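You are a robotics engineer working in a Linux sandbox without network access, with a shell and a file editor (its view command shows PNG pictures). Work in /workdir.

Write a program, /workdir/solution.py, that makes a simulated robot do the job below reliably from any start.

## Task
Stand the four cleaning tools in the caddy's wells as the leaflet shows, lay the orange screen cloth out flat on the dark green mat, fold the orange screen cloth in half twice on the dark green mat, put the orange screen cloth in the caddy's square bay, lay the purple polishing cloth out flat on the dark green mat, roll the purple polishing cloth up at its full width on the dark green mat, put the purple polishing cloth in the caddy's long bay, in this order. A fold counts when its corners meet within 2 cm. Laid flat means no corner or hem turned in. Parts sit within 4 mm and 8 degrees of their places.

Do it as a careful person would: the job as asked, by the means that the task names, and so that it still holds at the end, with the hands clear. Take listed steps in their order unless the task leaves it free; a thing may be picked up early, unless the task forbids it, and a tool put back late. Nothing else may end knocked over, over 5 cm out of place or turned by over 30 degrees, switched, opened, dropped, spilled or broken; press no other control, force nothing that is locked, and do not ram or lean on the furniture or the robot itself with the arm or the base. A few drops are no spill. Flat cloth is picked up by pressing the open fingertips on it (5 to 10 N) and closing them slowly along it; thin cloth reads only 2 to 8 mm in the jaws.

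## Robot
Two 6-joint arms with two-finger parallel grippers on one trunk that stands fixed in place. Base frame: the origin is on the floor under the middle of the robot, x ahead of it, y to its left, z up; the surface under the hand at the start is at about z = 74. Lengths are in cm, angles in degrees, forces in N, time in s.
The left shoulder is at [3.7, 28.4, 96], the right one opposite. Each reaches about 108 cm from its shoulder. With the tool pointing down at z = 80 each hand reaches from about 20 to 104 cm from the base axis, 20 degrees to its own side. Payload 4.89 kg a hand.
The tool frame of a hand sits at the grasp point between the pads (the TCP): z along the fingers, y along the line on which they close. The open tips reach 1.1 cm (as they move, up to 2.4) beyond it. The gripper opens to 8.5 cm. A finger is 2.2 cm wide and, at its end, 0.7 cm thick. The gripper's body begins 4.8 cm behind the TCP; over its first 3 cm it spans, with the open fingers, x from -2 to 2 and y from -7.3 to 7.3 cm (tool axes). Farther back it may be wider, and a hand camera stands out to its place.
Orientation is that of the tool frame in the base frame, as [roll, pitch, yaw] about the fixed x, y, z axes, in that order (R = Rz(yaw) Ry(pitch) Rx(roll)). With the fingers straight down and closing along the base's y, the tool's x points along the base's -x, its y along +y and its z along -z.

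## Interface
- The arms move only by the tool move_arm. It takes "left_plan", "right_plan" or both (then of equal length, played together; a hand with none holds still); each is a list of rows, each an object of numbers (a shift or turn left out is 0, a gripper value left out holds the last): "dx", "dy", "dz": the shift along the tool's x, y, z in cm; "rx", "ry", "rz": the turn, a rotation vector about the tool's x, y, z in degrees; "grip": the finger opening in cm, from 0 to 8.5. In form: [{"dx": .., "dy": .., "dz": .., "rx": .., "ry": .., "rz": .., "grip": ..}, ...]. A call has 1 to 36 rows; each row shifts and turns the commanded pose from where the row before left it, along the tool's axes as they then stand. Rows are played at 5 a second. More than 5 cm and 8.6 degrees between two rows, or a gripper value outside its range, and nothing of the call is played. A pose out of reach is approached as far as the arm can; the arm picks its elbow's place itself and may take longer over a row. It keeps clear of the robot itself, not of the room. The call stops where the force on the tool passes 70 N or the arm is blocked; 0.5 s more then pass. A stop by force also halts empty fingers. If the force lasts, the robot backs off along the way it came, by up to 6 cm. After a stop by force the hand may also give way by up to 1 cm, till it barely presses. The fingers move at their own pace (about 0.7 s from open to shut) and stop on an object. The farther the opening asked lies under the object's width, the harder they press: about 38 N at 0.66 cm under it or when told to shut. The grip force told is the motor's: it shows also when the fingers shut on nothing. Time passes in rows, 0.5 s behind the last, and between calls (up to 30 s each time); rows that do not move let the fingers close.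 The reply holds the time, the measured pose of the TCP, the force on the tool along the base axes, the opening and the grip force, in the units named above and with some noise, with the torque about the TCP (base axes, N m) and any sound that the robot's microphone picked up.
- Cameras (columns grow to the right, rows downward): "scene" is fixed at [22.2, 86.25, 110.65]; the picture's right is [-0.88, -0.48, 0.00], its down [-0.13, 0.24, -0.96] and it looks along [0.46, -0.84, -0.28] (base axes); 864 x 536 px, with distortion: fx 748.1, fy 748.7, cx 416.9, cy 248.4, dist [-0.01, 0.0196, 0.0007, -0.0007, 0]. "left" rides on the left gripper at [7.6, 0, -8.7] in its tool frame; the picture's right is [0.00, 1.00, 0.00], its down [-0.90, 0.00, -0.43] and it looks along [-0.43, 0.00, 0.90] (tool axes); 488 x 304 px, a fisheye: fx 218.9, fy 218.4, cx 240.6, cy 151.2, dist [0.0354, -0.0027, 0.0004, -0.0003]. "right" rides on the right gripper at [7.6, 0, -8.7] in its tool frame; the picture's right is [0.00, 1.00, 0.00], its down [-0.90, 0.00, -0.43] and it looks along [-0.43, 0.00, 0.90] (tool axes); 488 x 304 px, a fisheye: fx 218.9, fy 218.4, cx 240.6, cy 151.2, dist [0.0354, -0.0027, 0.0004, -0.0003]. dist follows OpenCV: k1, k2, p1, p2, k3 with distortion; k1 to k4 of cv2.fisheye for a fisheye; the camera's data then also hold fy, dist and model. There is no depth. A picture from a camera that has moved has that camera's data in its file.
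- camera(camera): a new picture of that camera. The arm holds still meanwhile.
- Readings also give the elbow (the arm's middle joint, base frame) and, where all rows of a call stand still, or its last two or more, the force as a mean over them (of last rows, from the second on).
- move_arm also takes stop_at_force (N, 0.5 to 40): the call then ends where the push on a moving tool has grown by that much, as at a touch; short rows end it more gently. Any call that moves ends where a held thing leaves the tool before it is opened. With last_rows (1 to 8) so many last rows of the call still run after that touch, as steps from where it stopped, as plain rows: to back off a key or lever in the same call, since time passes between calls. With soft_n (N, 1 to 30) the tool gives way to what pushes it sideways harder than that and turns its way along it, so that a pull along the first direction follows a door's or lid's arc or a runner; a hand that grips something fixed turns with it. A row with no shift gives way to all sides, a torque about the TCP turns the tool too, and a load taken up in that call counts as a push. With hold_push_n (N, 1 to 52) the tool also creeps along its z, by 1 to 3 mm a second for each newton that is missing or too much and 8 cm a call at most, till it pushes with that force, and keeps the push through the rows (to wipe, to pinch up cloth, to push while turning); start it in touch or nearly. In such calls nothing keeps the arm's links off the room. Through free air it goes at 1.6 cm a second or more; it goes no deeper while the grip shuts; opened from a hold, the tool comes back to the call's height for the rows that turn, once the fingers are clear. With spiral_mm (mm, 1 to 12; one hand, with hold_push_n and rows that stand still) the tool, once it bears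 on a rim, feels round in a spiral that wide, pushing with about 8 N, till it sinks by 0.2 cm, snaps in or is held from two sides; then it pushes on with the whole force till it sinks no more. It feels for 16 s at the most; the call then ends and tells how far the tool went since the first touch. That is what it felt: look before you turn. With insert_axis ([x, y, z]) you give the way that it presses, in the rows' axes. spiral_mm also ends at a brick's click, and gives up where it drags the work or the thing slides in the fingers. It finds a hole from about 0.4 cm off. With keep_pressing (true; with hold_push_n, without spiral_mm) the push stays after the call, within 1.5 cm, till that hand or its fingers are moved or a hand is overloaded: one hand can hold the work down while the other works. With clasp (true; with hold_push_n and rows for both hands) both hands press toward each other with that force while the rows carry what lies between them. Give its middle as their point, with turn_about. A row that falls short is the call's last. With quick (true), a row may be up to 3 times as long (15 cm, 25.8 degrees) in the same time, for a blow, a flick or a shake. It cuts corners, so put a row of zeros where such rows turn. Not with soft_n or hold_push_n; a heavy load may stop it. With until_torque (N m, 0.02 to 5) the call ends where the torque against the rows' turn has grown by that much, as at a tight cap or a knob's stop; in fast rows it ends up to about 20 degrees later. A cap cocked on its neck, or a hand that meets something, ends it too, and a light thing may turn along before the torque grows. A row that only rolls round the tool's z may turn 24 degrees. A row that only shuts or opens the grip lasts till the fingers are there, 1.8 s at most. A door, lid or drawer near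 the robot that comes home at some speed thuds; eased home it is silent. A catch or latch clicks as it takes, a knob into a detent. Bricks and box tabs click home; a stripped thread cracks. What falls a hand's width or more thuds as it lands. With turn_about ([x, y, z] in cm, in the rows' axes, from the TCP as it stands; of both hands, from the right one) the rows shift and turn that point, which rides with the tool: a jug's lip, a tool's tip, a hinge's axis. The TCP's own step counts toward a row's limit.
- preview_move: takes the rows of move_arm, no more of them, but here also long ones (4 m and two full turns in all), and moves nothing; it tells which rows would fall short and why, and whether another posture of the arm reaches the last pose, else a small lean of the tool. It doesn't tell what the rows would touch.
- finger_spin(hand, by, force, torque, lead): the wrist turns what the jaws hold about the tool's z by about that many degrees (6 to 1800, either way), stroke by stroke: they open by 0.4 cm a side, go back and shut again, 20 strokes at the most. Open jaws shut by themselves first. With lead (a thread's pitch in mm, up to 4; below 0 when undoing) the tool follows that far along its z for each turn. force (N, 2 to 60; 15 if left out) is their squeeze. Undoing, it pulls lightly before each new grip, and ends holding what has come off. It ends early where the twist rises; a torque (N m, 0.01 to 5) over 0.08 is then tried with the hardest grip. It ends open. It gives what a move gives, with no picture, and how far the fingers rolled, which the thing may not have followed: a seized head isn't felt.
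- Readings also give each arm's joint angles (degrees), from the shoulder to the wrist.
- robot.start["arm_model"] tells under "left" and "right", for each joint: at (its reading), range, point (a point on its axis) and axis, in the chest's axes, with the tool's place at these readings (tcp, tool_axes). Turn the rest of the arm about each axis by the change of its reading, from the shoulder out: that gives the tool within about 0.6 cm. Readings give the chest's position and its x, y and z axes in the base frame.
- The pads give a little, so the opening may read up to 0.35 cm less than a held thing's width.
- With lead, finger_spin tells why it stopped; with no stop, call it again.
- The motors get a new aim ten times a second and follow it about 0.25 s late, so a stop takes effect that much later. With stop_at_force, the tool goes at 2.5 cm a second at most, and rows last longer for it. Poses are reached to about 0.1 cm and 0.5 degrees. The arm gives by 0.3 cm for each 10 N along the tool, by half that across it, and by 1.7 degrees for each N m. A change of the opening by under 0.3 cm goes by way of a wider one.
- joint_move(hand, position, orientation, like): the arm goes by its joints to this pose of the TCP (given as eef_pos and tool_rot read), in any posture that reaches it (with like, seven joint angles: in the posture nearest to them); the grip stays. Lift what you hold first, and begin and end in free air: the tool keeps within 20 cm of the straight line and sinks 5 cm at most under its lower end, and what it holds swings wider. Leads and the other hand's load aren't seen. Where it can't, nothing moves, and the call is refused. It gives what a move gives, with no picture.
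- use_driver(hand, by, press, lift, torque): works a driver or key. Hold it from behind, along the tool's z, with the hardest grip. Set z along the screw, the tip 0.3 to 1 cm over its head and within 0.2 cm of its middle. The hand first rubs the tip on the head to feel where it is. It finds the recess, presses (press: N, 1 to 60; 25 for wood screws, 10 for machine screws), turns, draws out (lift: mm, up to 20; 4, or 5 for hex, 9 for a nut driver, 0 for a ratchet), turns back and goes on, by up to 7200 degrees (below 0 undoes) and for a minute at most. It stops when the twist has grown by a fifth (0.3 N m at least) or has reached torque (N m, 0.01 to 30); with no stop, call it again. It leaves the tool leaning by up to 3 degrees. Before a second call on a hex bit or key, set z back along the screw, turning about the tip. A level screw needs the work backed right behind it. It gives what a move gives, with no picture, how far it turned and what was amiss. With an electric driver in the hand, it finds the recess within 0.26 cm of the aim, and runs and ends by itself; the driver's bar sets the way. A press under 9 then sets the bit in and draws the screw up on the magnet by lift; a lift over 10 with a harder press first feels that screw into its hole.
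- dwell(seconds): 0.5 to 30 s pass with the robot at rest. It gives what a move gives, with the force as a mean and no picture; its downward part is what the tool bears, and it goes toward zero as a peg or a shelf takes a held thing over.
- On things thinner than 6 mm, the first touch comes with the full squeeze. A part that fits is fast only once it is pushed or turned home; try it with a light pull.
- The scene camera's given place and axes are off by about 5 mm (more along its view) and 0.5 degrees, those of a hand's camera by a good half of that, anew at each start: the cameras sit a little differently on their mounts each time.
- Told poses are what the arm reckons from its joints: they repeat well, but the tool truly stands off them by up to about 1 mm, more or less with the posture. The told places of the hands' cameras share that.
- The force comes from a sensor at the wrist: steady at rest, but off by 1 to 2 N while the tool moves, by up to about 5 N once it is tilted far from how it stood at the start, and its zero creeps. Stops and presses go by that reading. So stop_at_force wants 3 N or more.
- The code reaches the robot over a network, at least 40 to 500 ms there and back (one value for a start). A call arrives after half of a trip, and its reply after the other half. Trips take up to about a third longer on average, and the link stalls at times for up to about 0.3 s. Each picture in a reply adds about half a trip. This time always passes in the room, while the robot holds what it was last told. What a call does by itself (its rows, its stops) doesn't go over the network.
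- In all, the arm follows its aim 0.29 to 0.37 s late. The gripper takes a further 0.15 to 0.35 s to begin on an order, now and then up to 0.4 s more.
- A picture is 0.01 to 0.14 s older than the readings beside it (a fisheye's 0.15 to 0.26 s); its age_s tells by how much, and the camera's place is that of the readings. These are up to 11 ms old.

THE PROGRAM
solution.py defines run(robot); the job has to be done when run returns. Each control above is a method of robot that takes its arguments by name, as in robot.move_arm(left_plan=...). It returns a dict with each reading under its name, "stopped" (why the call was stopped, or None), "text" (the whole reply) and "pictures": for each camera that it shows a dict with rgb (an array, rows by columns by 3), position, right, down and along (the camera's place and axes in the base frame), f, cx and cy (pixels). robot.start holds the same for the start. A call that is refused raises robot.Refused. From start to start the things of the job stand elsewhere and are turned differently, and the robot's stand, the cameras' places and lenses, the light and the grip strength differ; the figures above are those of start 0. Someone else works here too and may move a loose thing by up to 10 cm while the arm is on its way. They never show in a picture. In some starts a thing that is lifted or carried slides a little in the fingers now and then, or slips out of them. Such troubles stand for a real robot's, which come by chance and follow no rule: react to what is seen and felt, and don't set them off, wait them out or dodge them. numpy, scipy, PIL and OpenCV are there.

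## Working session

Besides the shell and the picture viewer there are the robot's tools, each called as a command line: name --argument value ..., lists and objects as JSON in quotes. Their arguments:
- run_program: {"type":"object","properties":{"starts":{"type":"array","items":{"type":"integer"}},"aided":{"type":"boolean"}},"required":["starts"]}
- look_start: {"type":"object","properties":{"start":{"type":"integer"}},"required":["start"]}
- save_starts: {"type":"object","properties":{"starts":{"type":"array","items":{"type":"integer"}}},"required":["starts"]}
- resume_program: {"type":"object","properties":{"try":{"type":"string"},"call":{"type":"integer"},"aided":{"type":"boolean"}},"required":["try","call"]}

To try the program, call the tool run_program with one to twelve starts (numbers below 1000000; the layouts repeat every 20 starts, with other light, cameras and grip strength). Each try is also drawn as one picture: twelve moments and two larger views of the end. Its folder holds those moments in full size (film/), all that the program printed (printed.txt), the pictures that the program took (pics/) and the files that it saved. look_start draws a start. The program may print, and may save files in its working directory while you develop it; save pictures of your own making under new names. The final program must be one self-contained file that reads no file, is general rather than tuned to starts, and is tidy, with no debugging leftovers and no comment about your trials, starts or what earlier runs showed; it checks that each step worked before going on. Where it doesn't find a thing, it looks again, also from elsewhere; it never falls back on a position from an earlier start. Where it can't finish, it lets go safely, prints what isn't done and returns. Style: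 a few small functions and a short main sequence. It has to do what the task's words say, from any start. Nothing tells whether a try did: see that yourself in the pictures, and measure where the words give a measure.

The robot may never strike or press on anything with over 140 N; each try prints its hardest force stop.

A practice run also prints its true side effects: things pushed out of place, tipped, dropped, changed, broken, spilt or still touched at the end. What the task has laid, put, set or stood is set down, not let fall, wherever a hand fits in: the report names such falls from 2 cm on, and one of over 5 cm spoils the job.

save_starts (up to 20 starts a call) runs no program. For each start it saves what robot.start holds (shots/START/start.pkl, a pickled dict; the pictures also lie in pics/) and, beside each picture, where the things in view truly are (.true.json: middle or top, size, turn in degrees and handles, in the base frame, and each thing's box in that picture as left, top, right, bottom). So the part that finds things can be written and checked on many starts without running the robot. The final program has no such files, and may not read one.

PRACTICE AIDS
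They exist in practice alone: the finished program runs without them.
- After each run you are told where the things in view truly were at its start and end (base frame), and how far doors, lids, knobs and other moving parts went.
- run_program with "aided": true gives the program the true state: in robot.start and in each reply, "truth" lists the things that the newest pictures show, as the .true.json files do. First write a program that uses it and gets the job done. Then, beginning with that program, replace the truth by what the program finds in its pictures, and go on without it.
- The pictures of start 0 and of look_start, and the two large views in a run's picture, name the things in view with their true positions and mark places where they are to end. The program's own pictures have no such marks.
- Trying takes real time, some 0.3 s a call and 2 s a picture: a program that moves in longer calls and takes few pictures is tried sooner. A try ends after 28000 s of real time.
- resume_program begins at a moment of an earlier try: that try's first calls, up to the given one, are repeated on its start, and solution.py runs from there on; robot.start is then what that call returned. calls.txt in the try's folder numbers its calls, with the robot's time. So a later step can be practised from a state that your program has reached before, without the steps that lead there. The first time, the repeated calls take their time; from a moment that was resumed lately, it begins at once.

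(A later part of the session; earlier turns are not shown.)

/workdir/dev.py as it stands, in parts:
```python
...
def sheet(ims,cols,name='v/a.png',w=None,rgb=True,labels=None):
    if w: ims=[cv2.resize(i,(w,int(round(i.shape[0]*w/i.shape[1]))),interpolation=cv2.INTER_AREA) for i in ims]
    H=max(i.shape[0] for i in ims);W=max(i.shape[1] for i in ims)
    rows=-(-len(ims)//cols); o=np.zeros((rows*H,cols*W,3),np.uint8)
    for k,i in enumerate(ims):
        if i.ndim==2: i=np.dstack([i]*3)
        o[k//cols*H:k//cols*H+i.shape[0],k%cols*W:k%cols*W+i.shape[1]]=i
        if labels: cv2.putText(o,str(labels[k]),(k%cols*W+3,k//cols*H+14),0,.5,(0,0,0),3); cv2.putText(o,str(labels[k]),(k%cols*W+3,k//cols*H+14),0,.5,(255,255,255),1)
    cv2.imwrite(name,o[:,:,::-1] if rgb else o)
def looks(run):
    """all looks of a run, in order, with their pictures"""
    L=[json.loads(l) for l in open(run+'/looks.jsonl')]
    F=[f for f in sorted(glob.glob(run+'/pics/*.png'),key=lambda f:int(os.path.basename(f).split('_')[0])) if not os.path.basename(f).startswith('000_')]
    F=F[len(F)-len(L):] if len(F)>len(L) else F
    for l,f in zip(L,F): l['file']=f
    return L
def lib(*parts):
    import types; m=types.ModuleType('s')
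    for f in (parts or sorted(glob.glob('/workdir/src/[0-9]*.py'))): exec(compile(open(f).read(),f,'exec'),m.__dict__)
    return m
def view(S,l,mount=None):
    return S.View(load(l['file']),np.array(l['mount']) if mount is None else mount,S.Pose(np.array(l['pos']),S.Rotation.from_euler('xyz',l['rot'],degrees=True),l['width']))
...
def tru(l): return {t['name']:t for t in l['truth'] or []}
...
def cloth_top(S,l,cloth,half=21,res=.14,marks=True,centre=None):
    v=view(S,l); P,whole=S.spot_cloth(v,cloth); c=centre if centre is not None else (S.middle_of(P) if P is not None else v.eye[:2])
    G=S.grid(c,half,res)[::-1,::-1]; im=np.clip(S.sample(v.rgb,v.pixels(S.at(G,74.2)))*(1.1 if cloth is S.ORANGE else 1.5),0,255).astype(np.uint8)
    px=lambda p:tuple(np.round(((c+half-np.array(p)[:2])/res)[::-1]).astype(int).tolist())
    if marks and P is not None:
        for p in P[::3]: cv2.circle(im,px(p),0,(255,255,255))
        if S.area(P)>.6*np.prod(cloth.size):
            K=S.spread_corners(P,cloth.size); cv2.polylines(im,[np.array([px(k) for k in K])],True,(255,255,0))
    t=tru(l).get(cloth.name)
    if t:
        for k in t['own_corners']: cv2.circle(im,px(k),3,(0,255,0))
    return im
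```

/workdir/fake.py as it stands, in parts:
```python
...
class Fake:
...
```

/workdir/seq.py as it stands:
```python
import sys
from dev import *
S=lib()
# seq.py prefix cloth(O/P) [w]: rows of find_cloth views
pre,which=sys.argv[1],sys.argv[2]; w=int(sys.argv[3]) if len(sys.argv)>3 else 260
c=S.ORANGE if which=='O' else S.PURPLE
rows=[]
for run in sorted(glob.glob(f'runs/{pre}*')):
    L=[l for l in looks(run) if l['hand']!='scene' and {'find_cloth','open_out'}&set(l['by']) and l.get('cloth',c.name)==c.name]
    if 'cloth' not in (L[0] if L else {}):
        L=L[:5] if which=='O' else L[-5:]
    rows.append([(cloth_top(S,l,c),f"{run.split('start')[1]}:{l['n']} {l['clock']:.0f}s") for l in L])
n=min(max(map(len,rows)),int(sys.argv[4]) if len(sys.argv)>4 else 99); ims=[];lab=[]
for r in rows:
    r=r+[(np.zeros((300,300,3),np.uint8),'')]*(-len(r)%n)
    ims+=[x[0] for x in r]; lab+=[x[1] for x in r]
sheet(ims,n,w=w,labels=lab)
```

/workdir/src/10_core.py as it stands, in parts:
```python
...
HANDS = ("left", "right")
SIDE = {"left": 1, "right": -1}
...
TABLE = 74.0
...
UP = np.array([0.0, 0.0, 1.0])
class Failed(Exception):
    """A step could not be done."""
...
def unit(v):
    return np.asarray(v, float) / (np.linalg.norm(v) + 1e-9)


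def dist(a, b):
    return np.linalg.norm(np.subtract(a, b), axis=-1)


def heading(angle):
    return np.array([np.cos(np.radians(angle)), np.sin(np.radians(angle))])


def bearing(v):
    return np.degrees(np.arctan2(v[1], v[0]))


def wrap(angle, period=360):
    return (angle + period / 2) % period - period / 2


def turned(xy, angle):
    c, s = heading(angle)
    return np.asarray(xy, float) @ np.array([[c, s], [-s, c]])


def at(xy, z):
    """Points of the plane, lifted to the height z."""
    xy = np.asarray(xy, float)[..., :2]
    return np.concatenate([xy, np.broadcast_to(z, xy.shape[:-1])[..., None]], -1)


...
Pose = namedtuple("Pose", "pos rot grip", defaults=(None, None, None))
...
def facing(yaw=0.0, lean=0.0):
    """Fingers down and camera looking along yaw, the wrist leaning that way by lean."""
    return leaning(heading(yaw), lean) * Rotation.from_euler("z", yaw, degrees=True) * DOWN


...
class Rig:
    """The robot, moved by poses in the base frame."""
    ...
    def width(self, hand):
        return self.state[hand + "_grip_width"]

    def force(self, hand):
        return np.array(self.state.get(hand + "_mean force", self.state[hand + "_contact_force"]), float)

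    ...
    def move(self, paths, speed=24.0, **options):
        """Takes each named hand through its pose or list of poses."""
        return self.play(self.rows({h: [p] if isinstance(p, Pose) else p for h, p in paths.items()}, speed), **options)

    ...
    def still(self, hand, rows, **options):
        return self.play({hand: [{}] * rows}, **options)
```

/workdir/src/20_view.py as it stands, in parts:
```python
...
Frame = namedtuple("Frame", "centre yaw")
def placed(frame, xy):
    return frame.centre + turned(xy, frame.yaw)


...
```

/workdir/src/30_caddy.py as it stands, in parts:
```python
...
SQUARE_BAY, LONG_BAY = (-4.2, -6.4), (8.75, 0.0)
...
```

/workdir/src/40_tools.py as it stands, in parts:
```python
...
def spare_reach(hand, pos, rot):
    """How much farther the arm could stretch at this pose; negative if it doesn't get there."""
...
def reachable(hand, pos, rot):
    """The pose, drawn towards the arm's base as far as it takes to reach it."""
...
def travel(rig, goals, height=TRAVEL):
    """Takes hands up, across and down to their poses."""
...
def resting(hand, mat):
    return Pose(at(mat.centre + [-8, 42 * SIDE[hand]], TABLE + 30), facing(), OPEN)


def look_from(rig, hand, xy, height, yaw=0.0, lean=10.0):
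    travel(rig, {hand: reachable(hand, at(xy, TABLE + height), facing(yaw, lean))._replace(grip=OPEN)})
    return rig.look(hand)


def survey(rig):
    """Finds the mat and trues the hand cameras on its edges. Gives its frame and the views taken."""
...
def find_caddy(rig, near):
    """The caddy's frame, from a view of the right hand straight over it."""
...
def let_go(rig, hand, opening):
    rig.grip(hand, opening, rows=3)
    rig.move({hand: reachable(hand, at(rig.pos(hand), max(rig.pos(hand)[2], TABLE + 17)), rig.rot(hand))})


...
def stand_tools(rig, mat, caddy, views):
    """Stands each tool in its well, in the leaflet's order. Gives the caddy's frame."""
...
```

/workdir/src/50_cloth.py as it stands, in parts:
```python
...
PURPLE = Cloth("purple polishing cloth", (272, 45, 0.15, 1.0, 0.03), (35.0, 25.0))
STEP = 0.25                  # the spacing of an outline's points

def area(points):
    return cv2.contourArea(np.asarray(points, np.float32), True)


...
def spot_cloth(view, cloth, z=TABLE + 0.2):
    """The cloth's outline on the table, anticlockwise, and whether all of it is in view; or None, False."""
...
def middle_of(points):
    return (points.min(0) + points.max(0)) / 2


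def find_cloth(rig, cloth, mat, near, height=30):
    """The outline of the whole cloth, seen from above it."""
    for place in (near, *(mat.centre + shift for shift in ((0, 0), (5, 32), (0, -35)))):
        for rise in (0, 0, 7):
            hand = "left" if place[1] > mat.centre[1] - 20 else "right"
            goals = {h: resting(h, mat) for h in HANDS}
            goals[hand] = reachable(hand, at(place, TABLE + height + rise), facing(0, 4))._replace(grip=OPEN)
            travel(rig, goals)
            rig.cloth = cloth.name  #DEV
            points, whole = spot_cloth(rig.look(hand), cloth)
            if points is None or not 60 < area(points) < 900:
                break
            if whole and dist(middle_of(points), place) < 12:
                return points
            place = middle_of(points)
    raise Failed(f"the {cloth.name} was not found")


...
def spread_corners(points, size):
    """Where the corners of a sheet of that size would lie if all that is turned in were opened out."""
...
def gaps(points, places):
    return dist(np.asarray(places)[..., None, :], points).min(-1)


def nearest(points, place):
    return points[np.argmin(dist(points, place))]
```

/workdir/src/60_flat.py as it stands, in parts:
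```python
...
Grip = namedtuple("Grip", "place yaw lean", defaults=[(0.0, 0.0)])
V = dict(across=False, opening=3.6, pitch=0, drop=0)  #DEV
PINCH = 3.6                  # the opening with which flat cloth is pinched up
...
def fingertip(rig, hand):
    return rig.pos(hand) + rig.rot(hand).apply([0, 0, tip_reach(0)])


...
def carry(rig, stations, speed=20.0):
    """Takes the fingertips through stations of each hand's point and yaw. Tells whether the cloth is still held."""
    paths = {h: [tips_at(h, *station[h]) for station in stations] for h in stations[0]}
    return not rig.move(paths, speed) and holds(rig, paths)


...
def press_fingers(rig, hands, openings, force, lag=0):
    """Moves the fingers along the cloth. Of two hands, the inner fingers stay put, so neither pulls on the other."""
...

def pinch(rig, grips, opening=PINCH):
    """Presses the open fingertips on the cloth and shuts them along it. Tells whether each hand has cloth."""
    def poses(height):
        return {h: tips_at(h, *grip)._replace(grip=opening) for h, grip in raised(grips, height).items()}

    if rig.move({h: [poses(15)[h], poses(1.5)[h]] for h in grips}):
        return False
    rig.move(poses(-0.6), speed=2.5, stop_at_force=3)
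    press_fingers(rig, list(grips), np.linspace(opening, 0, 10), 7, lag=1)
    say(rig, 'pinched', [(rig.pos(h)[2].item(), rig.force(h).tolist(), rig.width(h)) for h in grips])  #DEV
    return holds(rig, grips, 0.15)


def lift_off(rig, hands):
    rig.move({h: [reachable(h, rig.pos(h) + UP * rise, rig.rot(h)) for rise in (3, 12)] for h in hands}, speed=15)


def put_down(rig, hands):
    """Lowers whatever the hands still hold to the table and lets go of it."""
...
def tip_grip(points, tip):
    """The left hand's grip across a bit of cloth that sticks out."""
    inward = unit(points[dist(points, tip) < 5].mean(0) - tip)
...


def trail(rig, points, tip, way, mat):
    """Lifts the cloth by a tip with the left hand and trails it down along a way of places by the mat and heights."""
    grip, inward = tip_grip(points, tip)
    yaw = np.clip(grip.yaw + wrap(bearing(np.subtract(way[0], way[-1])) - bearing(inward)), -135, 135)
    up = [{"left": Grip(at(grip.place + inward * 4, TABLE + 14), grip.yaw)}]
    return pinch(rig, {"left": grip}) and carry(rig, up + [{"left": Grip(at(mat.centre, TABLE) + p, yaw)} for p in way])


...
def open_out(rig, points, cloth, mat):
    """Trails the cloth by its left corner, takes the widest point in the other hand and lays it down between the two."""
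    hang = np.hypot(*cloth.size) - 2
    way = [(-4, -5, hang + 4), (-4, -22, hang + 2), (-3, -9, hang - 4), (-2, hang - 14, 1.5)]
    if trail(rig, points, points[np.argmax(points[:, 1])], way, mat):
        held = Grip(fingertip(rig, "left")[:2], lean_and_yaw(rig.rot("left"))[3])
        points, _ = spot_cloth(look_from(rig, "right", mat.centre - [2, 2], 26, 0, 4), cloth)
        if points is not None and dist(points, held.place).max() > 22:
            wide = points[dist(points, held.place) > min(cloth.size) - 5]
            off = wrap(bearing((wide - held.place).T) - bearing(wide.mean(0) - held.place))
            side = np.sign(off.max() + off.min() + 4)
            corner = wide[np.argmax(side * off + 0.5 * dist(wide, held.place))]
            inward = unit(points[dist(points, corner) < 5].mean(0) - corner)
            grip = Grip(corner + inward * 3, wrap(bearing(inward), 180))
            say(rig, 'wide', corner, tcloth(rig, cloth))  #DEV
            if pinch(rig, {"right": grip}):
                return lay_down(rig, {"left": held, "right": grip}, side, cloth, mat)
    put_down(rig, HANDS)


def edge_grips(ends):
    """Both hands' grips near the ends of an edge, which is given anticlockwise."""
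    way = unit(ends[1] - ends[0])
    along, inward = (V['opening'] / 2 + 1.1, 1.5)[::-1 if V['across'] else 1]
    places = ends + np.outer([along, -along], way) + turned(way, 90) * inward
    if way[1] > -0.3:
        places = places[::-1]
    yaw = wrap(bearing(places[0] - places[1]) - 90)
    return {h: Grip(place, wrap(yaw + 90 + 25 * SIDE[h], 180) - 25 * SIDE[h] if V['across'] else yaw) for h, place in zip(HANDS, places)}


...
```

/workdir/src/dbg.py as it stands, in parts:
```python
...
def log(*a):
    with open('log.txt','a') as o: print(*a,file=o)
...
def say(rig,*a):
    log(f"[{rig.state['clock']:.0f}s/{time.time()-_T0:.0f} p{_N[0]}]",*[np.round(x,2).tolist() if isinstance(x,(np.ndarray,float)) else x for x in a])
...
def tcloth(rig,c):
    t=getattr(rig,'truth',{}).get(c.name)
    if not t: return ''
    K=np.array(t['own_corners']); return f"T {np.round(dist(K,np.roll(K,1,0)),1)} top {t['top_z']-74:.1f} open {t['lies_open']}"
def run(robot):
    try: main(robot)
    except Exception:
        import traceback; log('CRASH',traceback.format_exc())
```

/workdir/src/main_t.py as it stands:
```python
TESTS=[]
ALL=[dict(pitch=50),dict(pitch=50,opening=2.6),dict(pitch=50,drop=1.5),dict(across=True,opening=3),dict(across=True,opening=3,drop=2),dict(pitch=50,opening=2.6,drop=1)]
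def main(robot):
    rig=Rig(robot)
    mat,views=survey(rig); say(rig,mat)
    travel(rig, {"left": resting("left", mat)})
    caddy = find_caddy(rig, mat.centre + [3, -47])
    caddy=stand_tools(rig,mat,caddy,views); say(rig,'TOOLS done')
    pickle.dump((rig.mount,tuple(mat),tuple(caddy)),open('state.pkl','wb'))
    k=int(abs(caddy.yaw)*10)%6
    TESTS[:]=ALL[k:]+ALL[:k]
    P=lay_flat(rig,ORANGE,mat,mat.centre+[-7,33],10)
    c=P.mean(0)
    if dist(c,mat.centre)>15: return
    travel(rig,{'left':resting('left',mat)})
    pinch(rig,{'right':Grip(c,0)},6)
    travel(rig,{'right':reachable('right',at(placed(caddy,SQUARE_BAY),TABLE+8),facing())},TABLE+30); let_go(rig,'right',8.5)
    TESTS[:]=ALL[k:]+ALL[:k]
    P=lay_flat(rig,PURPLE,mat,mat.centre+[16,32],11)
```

View /workdir/v/a.png

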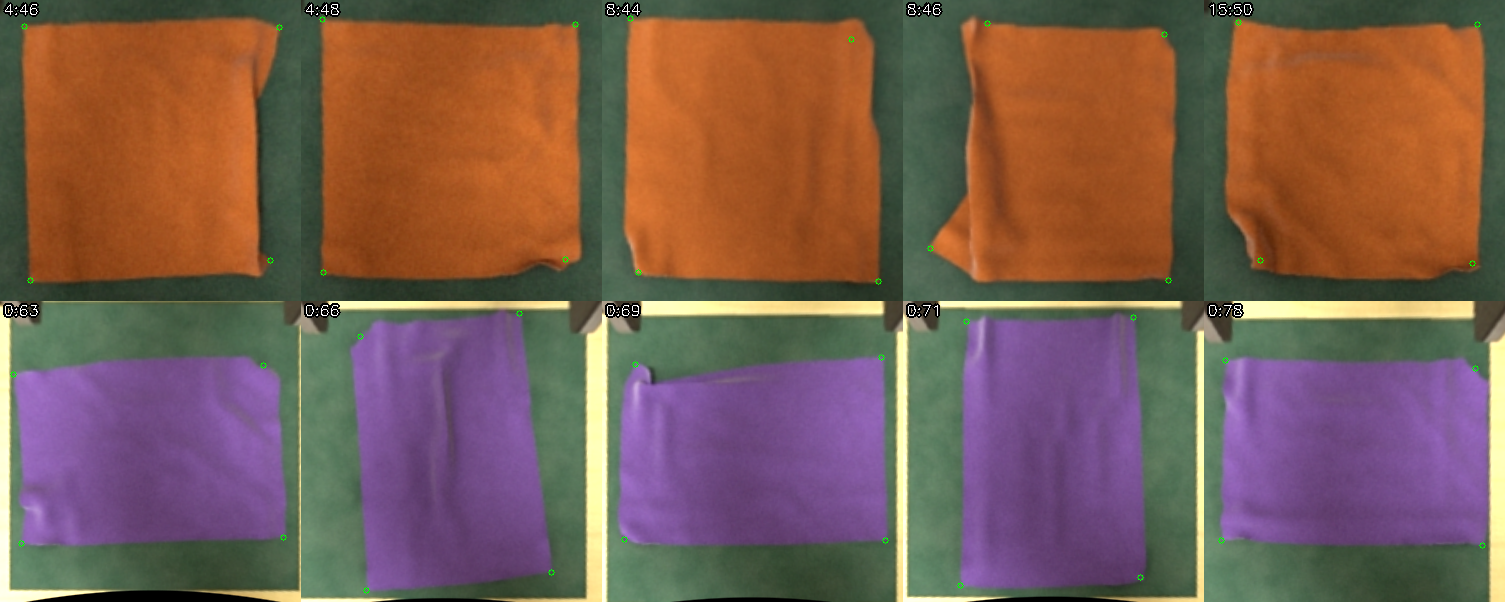

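```bash
cd /workdir && python3 - <<'E'
s=open('src/50_cloth.py').read()
s=s.replace('(35.0, 25.0))','(35.4, 24.4))')
a=s.index('def find_cloth'); b=s.index('ROUND =')
s=s[:a]+'''def look_down(rig, hand, place, distance=45.0):
    """A view with a place on the table in the middle of what the fingers leave free."""
    for lean in range(0, 40, 3):
        rot = facing(0, 4 - lean)
        pos = at(place, TABLE) - rot.apply(CAMERA + distance * unit([-0.18, 0, 1]))
        if spare_reach(hand, pos, rot) > 1:
            break
    return look_from(rig, hand, pos, pos[2] - TABLE, 0, 4 - lean)


def find_cloth(rig, cloth, mat, near):
    """The outline of the whole cloth, seen from above it."""
    rig.cloth = cloth.name  #DEV
    for place in (near, *(mat.centre + shift for shift in ((0, 0), (5, 32), (0, -35)))):
        for distance in cloth.size[0] + np.array([11, 11, 19]):
            hand, other = HANDS if place[1] > mat.centre[1] - 20 else HANDS[::-1]
            if dist(rig.pos(other), resting(other, mat).pos) > 3:
                travel(rig, {other: resting(other, mat)})
            points, whole = spot_cloth(look_down(rig, hand, place, distance), cloth)
            if points is None or not 60 < area(points) < 1.3 * np.prod(cloth.size):
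                break
            if whole and dist(middle_of(points), place) < 12:
                return points
            place = middle_of(points)
    raise Failed(f"the {cloth.name} was not found")


'''+s[b:]
s=s.replace("STEP = 0.25 ","CAMERA = np.array([7.6, 0.0, -8.7])      # a hand camera's place in its tool frame\nSTEP = 0.25 ")
open('src/50_cloth.py','w').write(s)
s=open('src/60_flat.py').read()
s=s[:s.index('def edge_grips')]
s=s.replace("V = dict(across=False, opening=3.6, pitch=0, drop=0)  #DEV","V = dict(along=2.9, inward=1.5, opening=3.6)  #DEV")
s=s.replace('''    return Grip(tip + inward * 3.3, wrap(bearing(inward) + 30, 180) - 30), inward''','''    return Grip(tip + inward * 4, wrap(bearing(inward) + 30, 180) - 30), inward''')
s=s.replace('pinch(rig, {"left": grip})','pinch(rig, {"left": grip}, 5.2)').replace('pinch(rig, {"right": grip})','pinch(rig, {"right": grip}, 5.2)')
s=s.replace("corner + inward * 3,","corner + inward * 3.3,")
s=s.replace('''    rig.move(poses(-0.6), speed=2.5, stop_at_force=3)
    press_fingers(rig, list(grips), np.linspace(opening, 0, 10), 7, lag=1)
''','''    rig.move(poses(-0.6), speed=2.5, stop_at_force=3)
    return True


def pinch(rig, grips, opening=PINCH):
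    """Presses the open fingertips on the cloth and shuts them along it. Tells whether each hand has cloth."""
    if not touch(rig, grips, opening):
        return False
    press_fingers(rig, list(grips), np.linspace(opening, 0, 12), 7, lag=1)
''').replace('''def pinch(rig, grips, opening=PINCH):
    """Presses the open fingertips on the cloth and shuts them along it. Tells whether each hand has cloth."""
    def poses''','''def touch(rig, grips, opening):
    """Sets the fingertips on the cloth. Tells whether they got there."""
    def poses''')
s+='''def edge_grips(ends, along=None, inward=None):
    """Both hands' grips near the ends of an edge, which is given anticlockwise."""
    along, inward = along or V['along'], inward or V['inward']
    way = unit(ends[1] - ends[0])
    places = ends + np.outer([along, -along], way) + turned(way, 90) * inward
    if way[1] > -0.3:
        places = places[::-1]
    return {h: Grip(place, wrap(bearing(places[0] - places[1]) - 90)) for h, place in zip(HANDS, places)}


def abreast(grips, middle, height, span, pitch, turn=1.0):
    """A station with both grips turned, wholly or in part, to lie side by side; close hands lean apart."""
    yaw = wrap(bearing(grips["left"].place - grips["right"].place) - 90)
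    ahead, apart = heading(yaw * (1 - turn)), np.clip(15 - span, 0, 8) * 4
    return {h: Grip(at(middle + turned(ahead, 90) * SIDE[h] * span / 2, TABLE + height), grip.yaw - yaw * turn,
                    ahead * pitch * min(height / 10, 1) + turned(ahead, 90) * SIDE[h] * apart)
            for h, grip in grips.items()}


def span_of(rig):
    return dist(*(fingertip(rig, hand) for hand in HANDS))


def lay_down(rig, grips, forward, cloth, mat):
    """Lifts the cloth in both hands, draws it taut and trails it onto the mat, away from the robot or towards it."""
    middle = np.mean([grip.place for grip in grips.values()], 0)
    span, top, aloft, pitch = span_of(rig), cloth.size[0] + 3, mat.centre - [6, 0], -50 * (forward > 0)
    if not carry(rig, [abreast(grips, middle + (aloft - middle) * s, 6 + (top - 6) * s ** 0.5, span, pitch, s)
                       for s in (0, 0.25, 0.5, 0.75, 1)]):
        return put_down(rig, HANDS)
    rig.move({h: Pose(rig.pos(h) + [0, SIDE[h] * 6, 0]) for h in HANDS}, speed=0.9, stop_at_force=2)
    say(rig, 'taut', span, span_of(rig), [(rig.force(h)[1].item(), rig.width(h)) for h in HANDS])  #DEV
    span = span_of(rig) - 0.9
    length = cloth.size[0 if span < np.mean(cloth.size) - 7 else 1]
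    hang, end = length - 1.5, length / 2 - 1.5
    way = [(end - hang - 8, hang + 2), (end - hang + 2, hang - 4), (end - 6, 3.5), (end - 1.5, 0.8), (end, 0.25)]
    if not carry(rig, [abreast(grips, mat.centre + [x * forward, 0], height, span, pitch) for x, height in way], speed=14):
        return put_down(rig, HANDS)
    press_fingers(rig, HANDS, np.linspace(0, V['opening'], 9), 4, lag=2)
    say(rig, 'spread', [(rig.pos(h)[2].item(), rig.force(h).tolist(), rig.width(h)) for h in grips])  #DEV
    lift_off(rig, HANDS)


def hem_to_hold(points, corners, trailed):
    """The ends of the best stretch of the cloth's own edge, and its merit; the side that was trailed last is likeliest."""
    options = []
    for a, b in zip(corners, np.roll(corners, -1, 0)):
        side = np.linspace(a, b, 60)
        shown = side[gaps(points, side) < 1.3]
        if len(shown) > 30 and dist(shown[0], shown[-1]) > 20:
            ends = np.array([nearest(points, p) for p in shown[[0, -1]]])
            true_corners = np.sort(np.exp(-(gaps(points, [a, b]) / 2.5) ** 2))
            reach = min(spare_reach(h, at(g.place, TABLE + 3), facing(g.yaw)) for h, g in edge_grips(ends).items())
            merit = (true_corners @ (1, 1.5) + len(shown) / 60 + 0.25 * turned(unit(b - a), -90) @ trailed
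                     + 0.7 * (dist(a, b) < dist(corners[0], corners[2]) * 0.72) + min(reach, 0) / 20
                     - 0.5 * (unit(b - a)[1] < -0.3))
            options.append((merit, ends))
    return max(options, key=lambda option: option[0], default=(0, None))


def worst_flaw(points, corners):
    """Where the outline falls most short of the flat cloth's, by how much, and the way out there."""
    border = np.linspace(corners, np.roll(corners, -1, 0), 12, endpoint=False, axis=1).reshape(-1, 2)
    short = np.array([-cv2.pointPolygonTest(points.astype(np.float32), tuple(p), True) for p in border])
    k = np.argmax(short)
    return nearest(points, border[k]), short[k], turned(unit(unit(border[(k + 1) % 48] - border[k]) + unit(border[k] - border[k - 1])), -90)


def hand_for(place, mat):
    return "left" if place[1] > mat.centre[1] else "right"


def drag_from(rig, points, corners, out, distance=7):
    ends = max(zip(corners, np.roll(corners, -1, 0)), key=lambda e: turned(unit(e[1] - e[0]), 90) @ (out * [1, 1.3]))
    grips = edge_grips(np.array([nearest(points, p) for p in ends]), 3, 2.2)
    if touch(rig, grips, 1.5):
        shift = turned(unit(ends[1] - ends[0]), -90) * distance
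        rig.move({h: Pose(rig.pos(h) + at(shift + unit(g.place - np.mean(ends, 0)) * 0.7, 0)) for h, g in grips.items()}, speed=5, hold_push_n=3)
        say(rig, 'dragged', shift, [(rig.pos(h)[2].item(), rig.force(h).tolist()) for h in grips])  #DEV
    lift_off(rig, HANDS)


def sweep(rig, place, out, mat):
    hand, yaw = hand_for(place, mat), wrap(bearing(out), 180)
    if touch(rig, {hand: Grip(place - out * 7, yaw)}, 1.0):
        rig.still(hand, 2, hold_push_n=2)
        say(rig, 'sweep', fingertip(rig, hand))  #DEV
        start = rig.pos(hand) + UP * 0.2
        rig.move({hand: [Pose(start), Pose(start + at(out * 11, 0))]}, speed=6)
    lift_off(rig, [hand])


def pluck(rig, place, out, mat):
    hand = hand_for(place, mat)
    grip = Grip(place - out * 4.5, wrap(bearing(out), 180))
    if pinch(rig, {hand: grip}):
        carry(rig, [{hand: Grip(at(grip.place + out * x, TABLE + z), grip.yaw)} for x, z in ((-1, 5), (0.5, 3), (0.5, 0.25))], speed=10)
    press_fingers(rig, [hand], np.linspace(0, PINCH + 0.5, 9), 4)
    lift_off(rig, [hand])


def lay_flat(rig, cloth, mat, near, rounds=8):
    last, trailed, repairs, laid = None, np.zeros(2), [], 0
    for _ in range(rounds):
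        points = find_cloth(rig, cloth, mat, near)
        near, corners = mat.centre, spread_corners(points, cloth.size)
        share = area(points) / np.prod(cloth.size)
        merit, ends = hem_to_hold(points, corners, trailed)
        place, short, out = worst_flaw(points, corners)
        say(rig, cloth.name[:6], [round(float(short), 1)], float(share), float(merit), tcloth(rig, cloth))  #DEV
        if share > 0.85 and short > 1.1 and repairs:
            what = repairs.pop(0); say(rig, 'ACT', what, place)
            drag_from(rig, points, corners, out) if what == 'drag' else (sweep if what == 'sweep' else pluck)(rig, place, out, mat)
        elif not TESTS:
            break
        elif merit > 2 and (share > 0.6 or last is open_out):
            V.update(TESTS.pop(0) if merit > 3 and share > 0.6 else {}); say(rig, 'ACT', 'lay' + str(list(V.values())).replace(' ', ''))
            grips = edge_grips(ends)
            forward = np.sign((ends[1] - ends[0]) @ (grips["left"].place - grips["right"].place))
            lay_down(rig, grips, forward, cloth, mat) if pinch(rig, grips, V['opening']) else put_down(rig, HANDS)
            last, trailed, laid = lay_down, np.array([-forward, 0]), laid + 1
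            repairs = list(np.roll(['sweep', 'drag', 'pluck'], laid))
        else:
            last, trailed = open_out if last is shake_out else shake_out, np.zeros(2)
            say(rig, 'ACT', last.__name__)
            last(rig, points, cloth, mat)
    return points


'''
open('src/60_flat.py','w').write(s)
open('src/main_t.py','w').write('''TESTS=[]
ALL=[dict(along=2.9,inward=1.5,opening=3.6),dict(along=3.8,inward=2.2,opening=3.6),dict(along=3.1,inward=1.0,opening=4.6)]
def main(robot):
    rig=Rig(robot)
    mat,views=survey(rig); say(rig,mat)
    travel(rig, {"left": resting("left", mat)})
    caddy = find_caddy(rig, mat.centre + [3, -47])
    caddy=stand_tools(rig,mat,caddy,views); say(rig,'TOOLS done')
    pickle.dump((rig.mount,tuple(mat),tuple(caddy)),open('state.pkl','wb'))
    k=int(abs(caddy.yaw)*10)%3
    TESTS[:]=(ALL[k:]+ALL)[:4]
    if abs(caddy.yaw)>150:
        return lay_flat(rig,ORANGE,mat,mat.centre+[-7,33],17)
    c=find_cloth(rig,ORANGE,mat,mat.centre+[-7,33]).mean(0)
    pinch(rig,{'left':Grip(c,0)},7); carry(rig,[{'left':Grip(at(p,z),0)} for p,z in((c,95),(mat.centre,95),(mat.centre,78))]); put_down(rig,['left'])
    travel(rig,{'left':resting('left',mat)})
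    pinch(rig,{'right':Grip(mat.centre,0)},7)
    travel(rig,{'right':reachable('right',at(placed(caddy,SQUARE_BAY),TABLE+8),facing())},TABLE+30); let_go(rig,'right',8.5)
    P=lay_flat(rig,PURPLE,mat,mat.centre+[16,32],17)
''')
s=open('seq.py').read()
s=s.replace('''    rows.append([(cloth_top(S,l,c),f"{run.split('start')[1]}:{l['n']} {l['clock']:.0f}s") for l in L])''','''    import re; A={int(m[1])-1:m[2] for m in re.finditer(r'p(\\d+)\\] ACT (\\S+)',open(run+'/log.txt').read())}
    L=[l for l in L if (l['n'] in A or l is L[-1]) and (tru(l).get(c.name,{}).get('lies_open',1)>float(os.environ.get('MIN',0)))]
    if L: rows.append([(cloth_top(S,l,c,half=16 if which=='O' else 21,res=(16 if which=='O' else 21)/150,marks=False),f"{run.split('start')[1]}:{l['n']} {A.get(l['n'],'')}") for l in L])''')
s=s.replace("    r=r+[(np.zeros((300,300,3),np.uint8),'')]*(-len(r)%n)\n","")
open('seq.py','w').write(s)
s=open('dev.py').read()
s=s.replace("cv2.putText(o,str(labels[k]),(k%cols*W+3,k//cols*H+14),0,.5,(0,0,0),3); cv2.putText(o,str(labels[k]),(k%cols*W+3,k//cols*H+14),0,.5,(255,255,255),1)","cv2.putText(o,str(labels[k]),(k%cols*W+W//6,k//cols*H+H//2),0,.42,(255,255,255),1,cv2.LINE_AA)")
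s=s.replace("cv2.circle(im,px(k),3,(0,255,0))","cv2.circle(im,px(k),2,(0,255,0),-1)")
open('dev.py','w').write(s)
E
sh b.sh; cat > t1.py <<'E'
from dev import *
from fake import Fake
S=lib(*sorted(glob.glob('src/[0-9]*.py')),'src/dbg.py','src/main_t.py'); S.log=lambda *a:print(*a[2:3],end=' ') if 'ACT' in a[1:2] else 0
L=looks('runs/010_start8'); mat=S.Frame(np.array([59.8,7]),0)
rig=S.Rig(Fake()); it=iter([35,36,37,39]+[47]*30); S.TESTS[:]=S.ALL
S.Rig.look=lambda self,h: None if h=='scene' else view(S,L[next(it)])
S.lay_flat(rig,S.ORANGE,mat,mat.centre+[-7,30],16); print(S.TESTS,min(S.spare_reach(h,p,r) for h,p,r,g in rig.robot.trace))
E
python3 t1.py
```

```text
shake_out open_out lay[2.9,1.5,3.6] pluck sweep drag lay[3.8,2.2,3.6] drag pluck sweep lay[3.1,1.0,4.6] sweep drag pluck [] 2.4026928974621597
```

```bash
cd /workdir && ls && cat src/10_core.py src/50_cloth.py
```

```text
b.sh
big.py
dev.py
fake.py
hang.py
pics
pin.py
runs
seq.py
shots
solution.py
src
start0
t1.py
t2.py
tr.py
v
var.py
"""Packs the cleaning caddy: four tools in their wells, one cloth folded, one rolled.

Lengths are in cm and angles in degrees, in the robot's base frame unless said otherwise.
"""
from collections import namedtuple

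import cv2
import numpy as np
from scipy import ndimage
from scipy.optimize import least_squares
from scipy.spatial.transform import Rotation

HANDS = ("left", "right")
SIDE = {"left": 1, "right": -1}
BASE = {"left": (6.0, 42.0), "right": (6.0, -42.0)}      # where each arm's first axis stands
TABLE = 74.0
TRAVEL = TABLE + 22          # a height of the TCP that clears all that stands on the table
OPEN = 8.5
UP = np.array([0.0, 0.0, 1.0])


class Failed(Exception):
    """A step could not be done."""


# ---------------------------------------------------------------- geometry

def unit(v):
    return np.asarray(v, float) / (np.linalg.norm(v) + 1e-9)


def dist(a, b):
    return np.linalg.norm(np.subtract(a, b), axis=-1)


def heading(angle):
    return np.array([np.cos(np.radians(angle)), np.sin(np.radians(angle))])


def bearing(v):
    return np.degrees(np.arctan2(v[1], v[0]))


def wrap(angle, period=360):
    return (angle + period / 2) % period - period / 2


def turned(xy, angle):
    c, s = heading(angle)
    return np.asarray(xy, float) @ np.array([[c, s], [-s, c]])


def at(xy, z):
    """Points of the plane, lifted to the height z."""
    xy = np.asarray(xy, float)[..., :2]
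    return np.concatenate([xy, np.broadcast_to(z, xy.shape[:-1])[..., None]], -1)


# ---------------------------------------------------------------- arms

DOWN = Rotation.from_euler("y", 180, degrees=True)
Pose = namedtuple("Pose", "pos rot grip", defaults=(None, None, None))


def leaning(towards, angle):
    """The turn that tips what is upright towards a level direction."""
    return Rotation.from_rotvec(np.cross(UP, at(unit(towards), 0)) * angle, degrees=True)


def facing(yaw=0.0, lean=0.0):
    """Fingers down and camera looking along yaw, the wrist leaning that way by lean."""
    return leaning(heading(yaw), lean) * Rotation.from_euler("z", yaw, degrees=True) * DOWN


def lean_and_yaw(rot):
    q = (rot * DOWN.inv()).as_quat()
    yaw = wrap(2 * np.degrees(np.arctan2(q[2], q[3])))
    return np.append((rot * facing(yaw).inv()).as_rotvec(degrees=True), yaw)


class Rig:
    """The robot, moved by poses in the base frame."""

    def __init__(self, robot):
        self.robot, self.state, self.settled = robot, robot.start, False
        self.mount = {hand: np.zeros(6) for hand in HANDS}
        self.asked = {hand: self.width(hand) if self.state[hand + "_grip_force"] < 5 else 0.0 for hand in HANDS}

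    def pos(self, hand):
        return np.array(self.state[hand + "_eef_pos"], float)

    def rot(self, hand):
        return Rotation.from_euler("xyz", self.state[hand + "_tool_rot"], degrees=True)

    def width(self, hand):
        return self.state[hand + "_grip_width"]

    def force(self, hand):
        return np.array(self.state.get(hand + "_mean force", self.state[hand + "_contact_force"]), float)

    def settle(self):
        if not self.settled:
            self.state, self.settled = self.robot.dwell(seconds=0.5), True

    def look(self, hand):
        self.settle()
        picture = self.robot.camera(camera=hand)["pictures"][hand]
        return View(picture, self.mount[hand], Pose(self.pos(hand), self.rot(hand), self.width(hand)))

    def rows(self, paths, speed):
        """Rows that take the hands through their poses in step; a wrist never turns round the back."""
        now = {h: (self.pos(h), lean_and_yaw(self.rot(h)), self.asked[h]) for h in paths}
        rows = {h: [] for h in paths}
        for poses in zip(*paths.values()):
            goal = {h: (now[h][0] if p.pos is None else np.asarray(p.pos, float),
                        now[h][1] if p.rot is None else lean_and_yaw(p.rot),
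                        now[h][2] if p.grip is None else p.grip) for h, p in zip(paths, poses)}
            count = int(max(max(dist(now[h][0], goal[h][0]) * 5 / speed,
                                (dist(now[h][1][:3], goal[h][1][:3]) + abs(now[h][1][3] - goal[h][1][3])) / 8.5)
                            for h in paths)) + 1
            for h in paths:
                places, angles, grips = (np.linspace(a, b, count + 1) for a, b in zip(now[h], goal[h]))
                rots = [Rotation.from_rotvec(a[:3], degrees=True) * facing(a[3]) for a in angles]
                for i in range(count):
                    back = rots[i].inv()
                    step = [*back.apply(places[i + 1] - places[i]), *(back * rots[i + 1]).as_rotvec(degrees=True),
                            np.clip(grips[i + 1], 0, OPEN)]
                    rows[h].append(dict(zip(("dx", "dy", "dz", "rx", "ry", "rz", "grip"), map(float, step))))
            now = goal
        return rows

    def play(self, rows, **options):
        """Plays rows for the named hands. Tells why it stopped, if it did."""
        for first in range(0, len(next(iter(rows.values()))), 36):
            part = {h: r[first:first + 36] for h, r in rows.items()}
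            self.state = self.robot.move_arm(**{h + "_plan": r for h, r in part.items()}, **options)
            self.settled = False
            self.asked.update({h: row["grip"] for h in part for row in part[h] if "grip" in row})
            if self.state["stopped"]:
                break
        return self.state["stopped"]

    def move(self, paths, speed=24.0, **options):
        """Takes each named hand through its pose or list of poses."""
        return self.play(self.rows({h: [p] if isinstance(p, Pose) else p for h, p in paths.items()}, speed), **options)

    def grip(self, hands, opening, rows, **options):
        """Brings the fingers of one hand, or of several, to an opening over so many rows."""
        hands = [hands] if hands in HANDS else hands
        return self.play({h: [{"grip": float(g)} for g in np.linspace(min(self.width(h), OPEN), opening, rows + 1)[1:]]
                          for h in hands}, **options)

    def still(self, hand, rows, **options):
        return self.play({hand: [{}] * rows}, **options)


# ---------------------------------------------------------------- seeing cloth

Cloth = namedtuple("Cloth", "name colour size")
ORANGE = Cloth("orange screen cloth", (23, 8, 0.35, 1.0, 0.12), (26.4, 26.4))
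PURPLE = Cloth("purple polishing cloth", (272, 45, 0.15, 1.0, 0.03), (35.4, 24.4))
CAMERA = np.array([7.6, 0.0, -8.7])      # a hand camera's place in its tool frame
STEP = 0.25                  # the spacing of an outline's points


def area(points):
    return cv2.contourArea(np.asarray(points, np.float32), True)


def table_top(view):
    """Where the picture shows the table and what lies on it."""
    seen = view.patch(largest(grown(grown(wooden(view) | green(view), 2), -4)))
    mask = np.zeros(view.free.shape, np.uint8)
    if len(seen):
        hull = cv2.convexHull(seen.astype(np.float32))[:, 0]
        border = np.linspace(hull, np.roll(hull, -1, 0), 30, axis=1).reshape(-1, 2)
        cv2.fillPoly(mask, [view.pixels(at(border, TABLE)).astype(np.int32)], 1)
    return mask > 0


def spot_cloth(view, cloth, z=TABLE + 0.2):
    """The cloth's outline on the table, anticlockwise, and whether all of it is in view; or None, False."""
    mask = view.colour(*cloth.colour) & table_top(view)
    mask = ndimage.binary_fill_holes(mask & grown(largest(grown(grown(mask, 1), -3)), 9))
    if mask.sum() < 150:
        return None, False
    fine = cv2.resize(cv2.GaussianBlur(mask.astype(np.float32), (0, 0), 0.6), None, fx=3, fy=3) > 0.5
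    contours, _ = cv2.findContours(fine.astype(np.uint8), cv2.RETR_EXTERNAL, cv2.CHAIN_APPROX_NONE)
    points = view.on_plane((max(contours, key=cv2.contourArea)[:, 0] - 1) / 3, z)
    points = ndimage.gaussian_filter1d(points if area(points) > 0 else points[::-1], 2, 0, mode="wrap")
    way = np.cumsum(dist(points, np.roll(points, 1, 0)))
    even = np.stack([np.interp(np.arange(0, way[-1], STEP), way, c, period=way[-1]) for c in points.T], 1)
    whole = not (grown(mask, 2) & ~view.free).any() and not mask[:2].any()
    return even, whole


def middle_of(points):
    return (points.min(0) + points.max(0)) / 2


def look_down(rig, hand, place, distance=45.0):
    """A view with a place on the table in the middle of what the fingers leave free."""
    for lean in range(0, 40, 3):
        rot = facing(0, 4 - lean)
        pos = at(place, TABLE) - rot.apply(CAMERA + distance * unit([-0.18, 0, 1]))
        if spare_reach(hand, pos, rot) > 1:
            break
    return look_from(rig, hand, pos, pos[2] - TABLE, 0, 4 - lean)


def find_cloth(rig, cloth, mat, near):
    """The outline of the whole cloth, seen from above it."""
    rig.cloth = cloth.name  #DEV
    for place in (near, *(mat.centre + shift for shift in ((0, 0), (5, 32), (0, -35)))):
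        for distance in cloth.size[0] + np.array([11, 11, 19]):
            hand, other = HANDS if place[1] > mat.centre[1] - 20 else HANDS[::-1]
            if dist(rig.pos(other), resting(other, mat).pos) > 3:
                travel(rig, {other: resting(other, mat)})
            points, whole = spot_cloth(look_down(rig, hand, place, distance), cloth)
            if points is None or not 60 < area(points) < 1.3 * np.prod(cloth.size):
                break
            if whole and dist(middle_of(points), place) < 12:
                return points
            place = middle_of(points)
    raise Failed(f"the {cloth.name} was not found")


ROUND = np.array([(1, -1), (1, 1), (-1, 1), (-1, -1)])        # a rectangle's corners, anticlockwise


def spread_corners(points, size):
    """Where the corners of a sheet of that size would lie if all that is turned in were opened out."""
    def fit(frame):
        outside = (abs(within(frame, points)) - half).max(1)
        return np.sum(np.exp(-(outside / 0.5) ** 2) - np.clip(outside - 0.6, 0, 2))

    half, frames = np.divide(size, 2), []
    for yaw in np.arange(-45, 135, 0.75):
        local = turned(points, -yaw)
        low, high = np.percentile(local, [3, 97], axis=0)
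        slack = half - (high - low) / 2
        frames += [Frame(turned((low + high) / 2 + slack * shift, yaw), yaw) for shift in grid((0, 0), 1, 1).reshape(-1, 2)]
    return placed(max(frames, key=fit), ROUND * half)


def gaps(points, places):
    return dist(np.asarray(places)[..., None, :], points).min(-1)


def nearest(points, place):
    return points[np.argmin(dist(points, place))]
```

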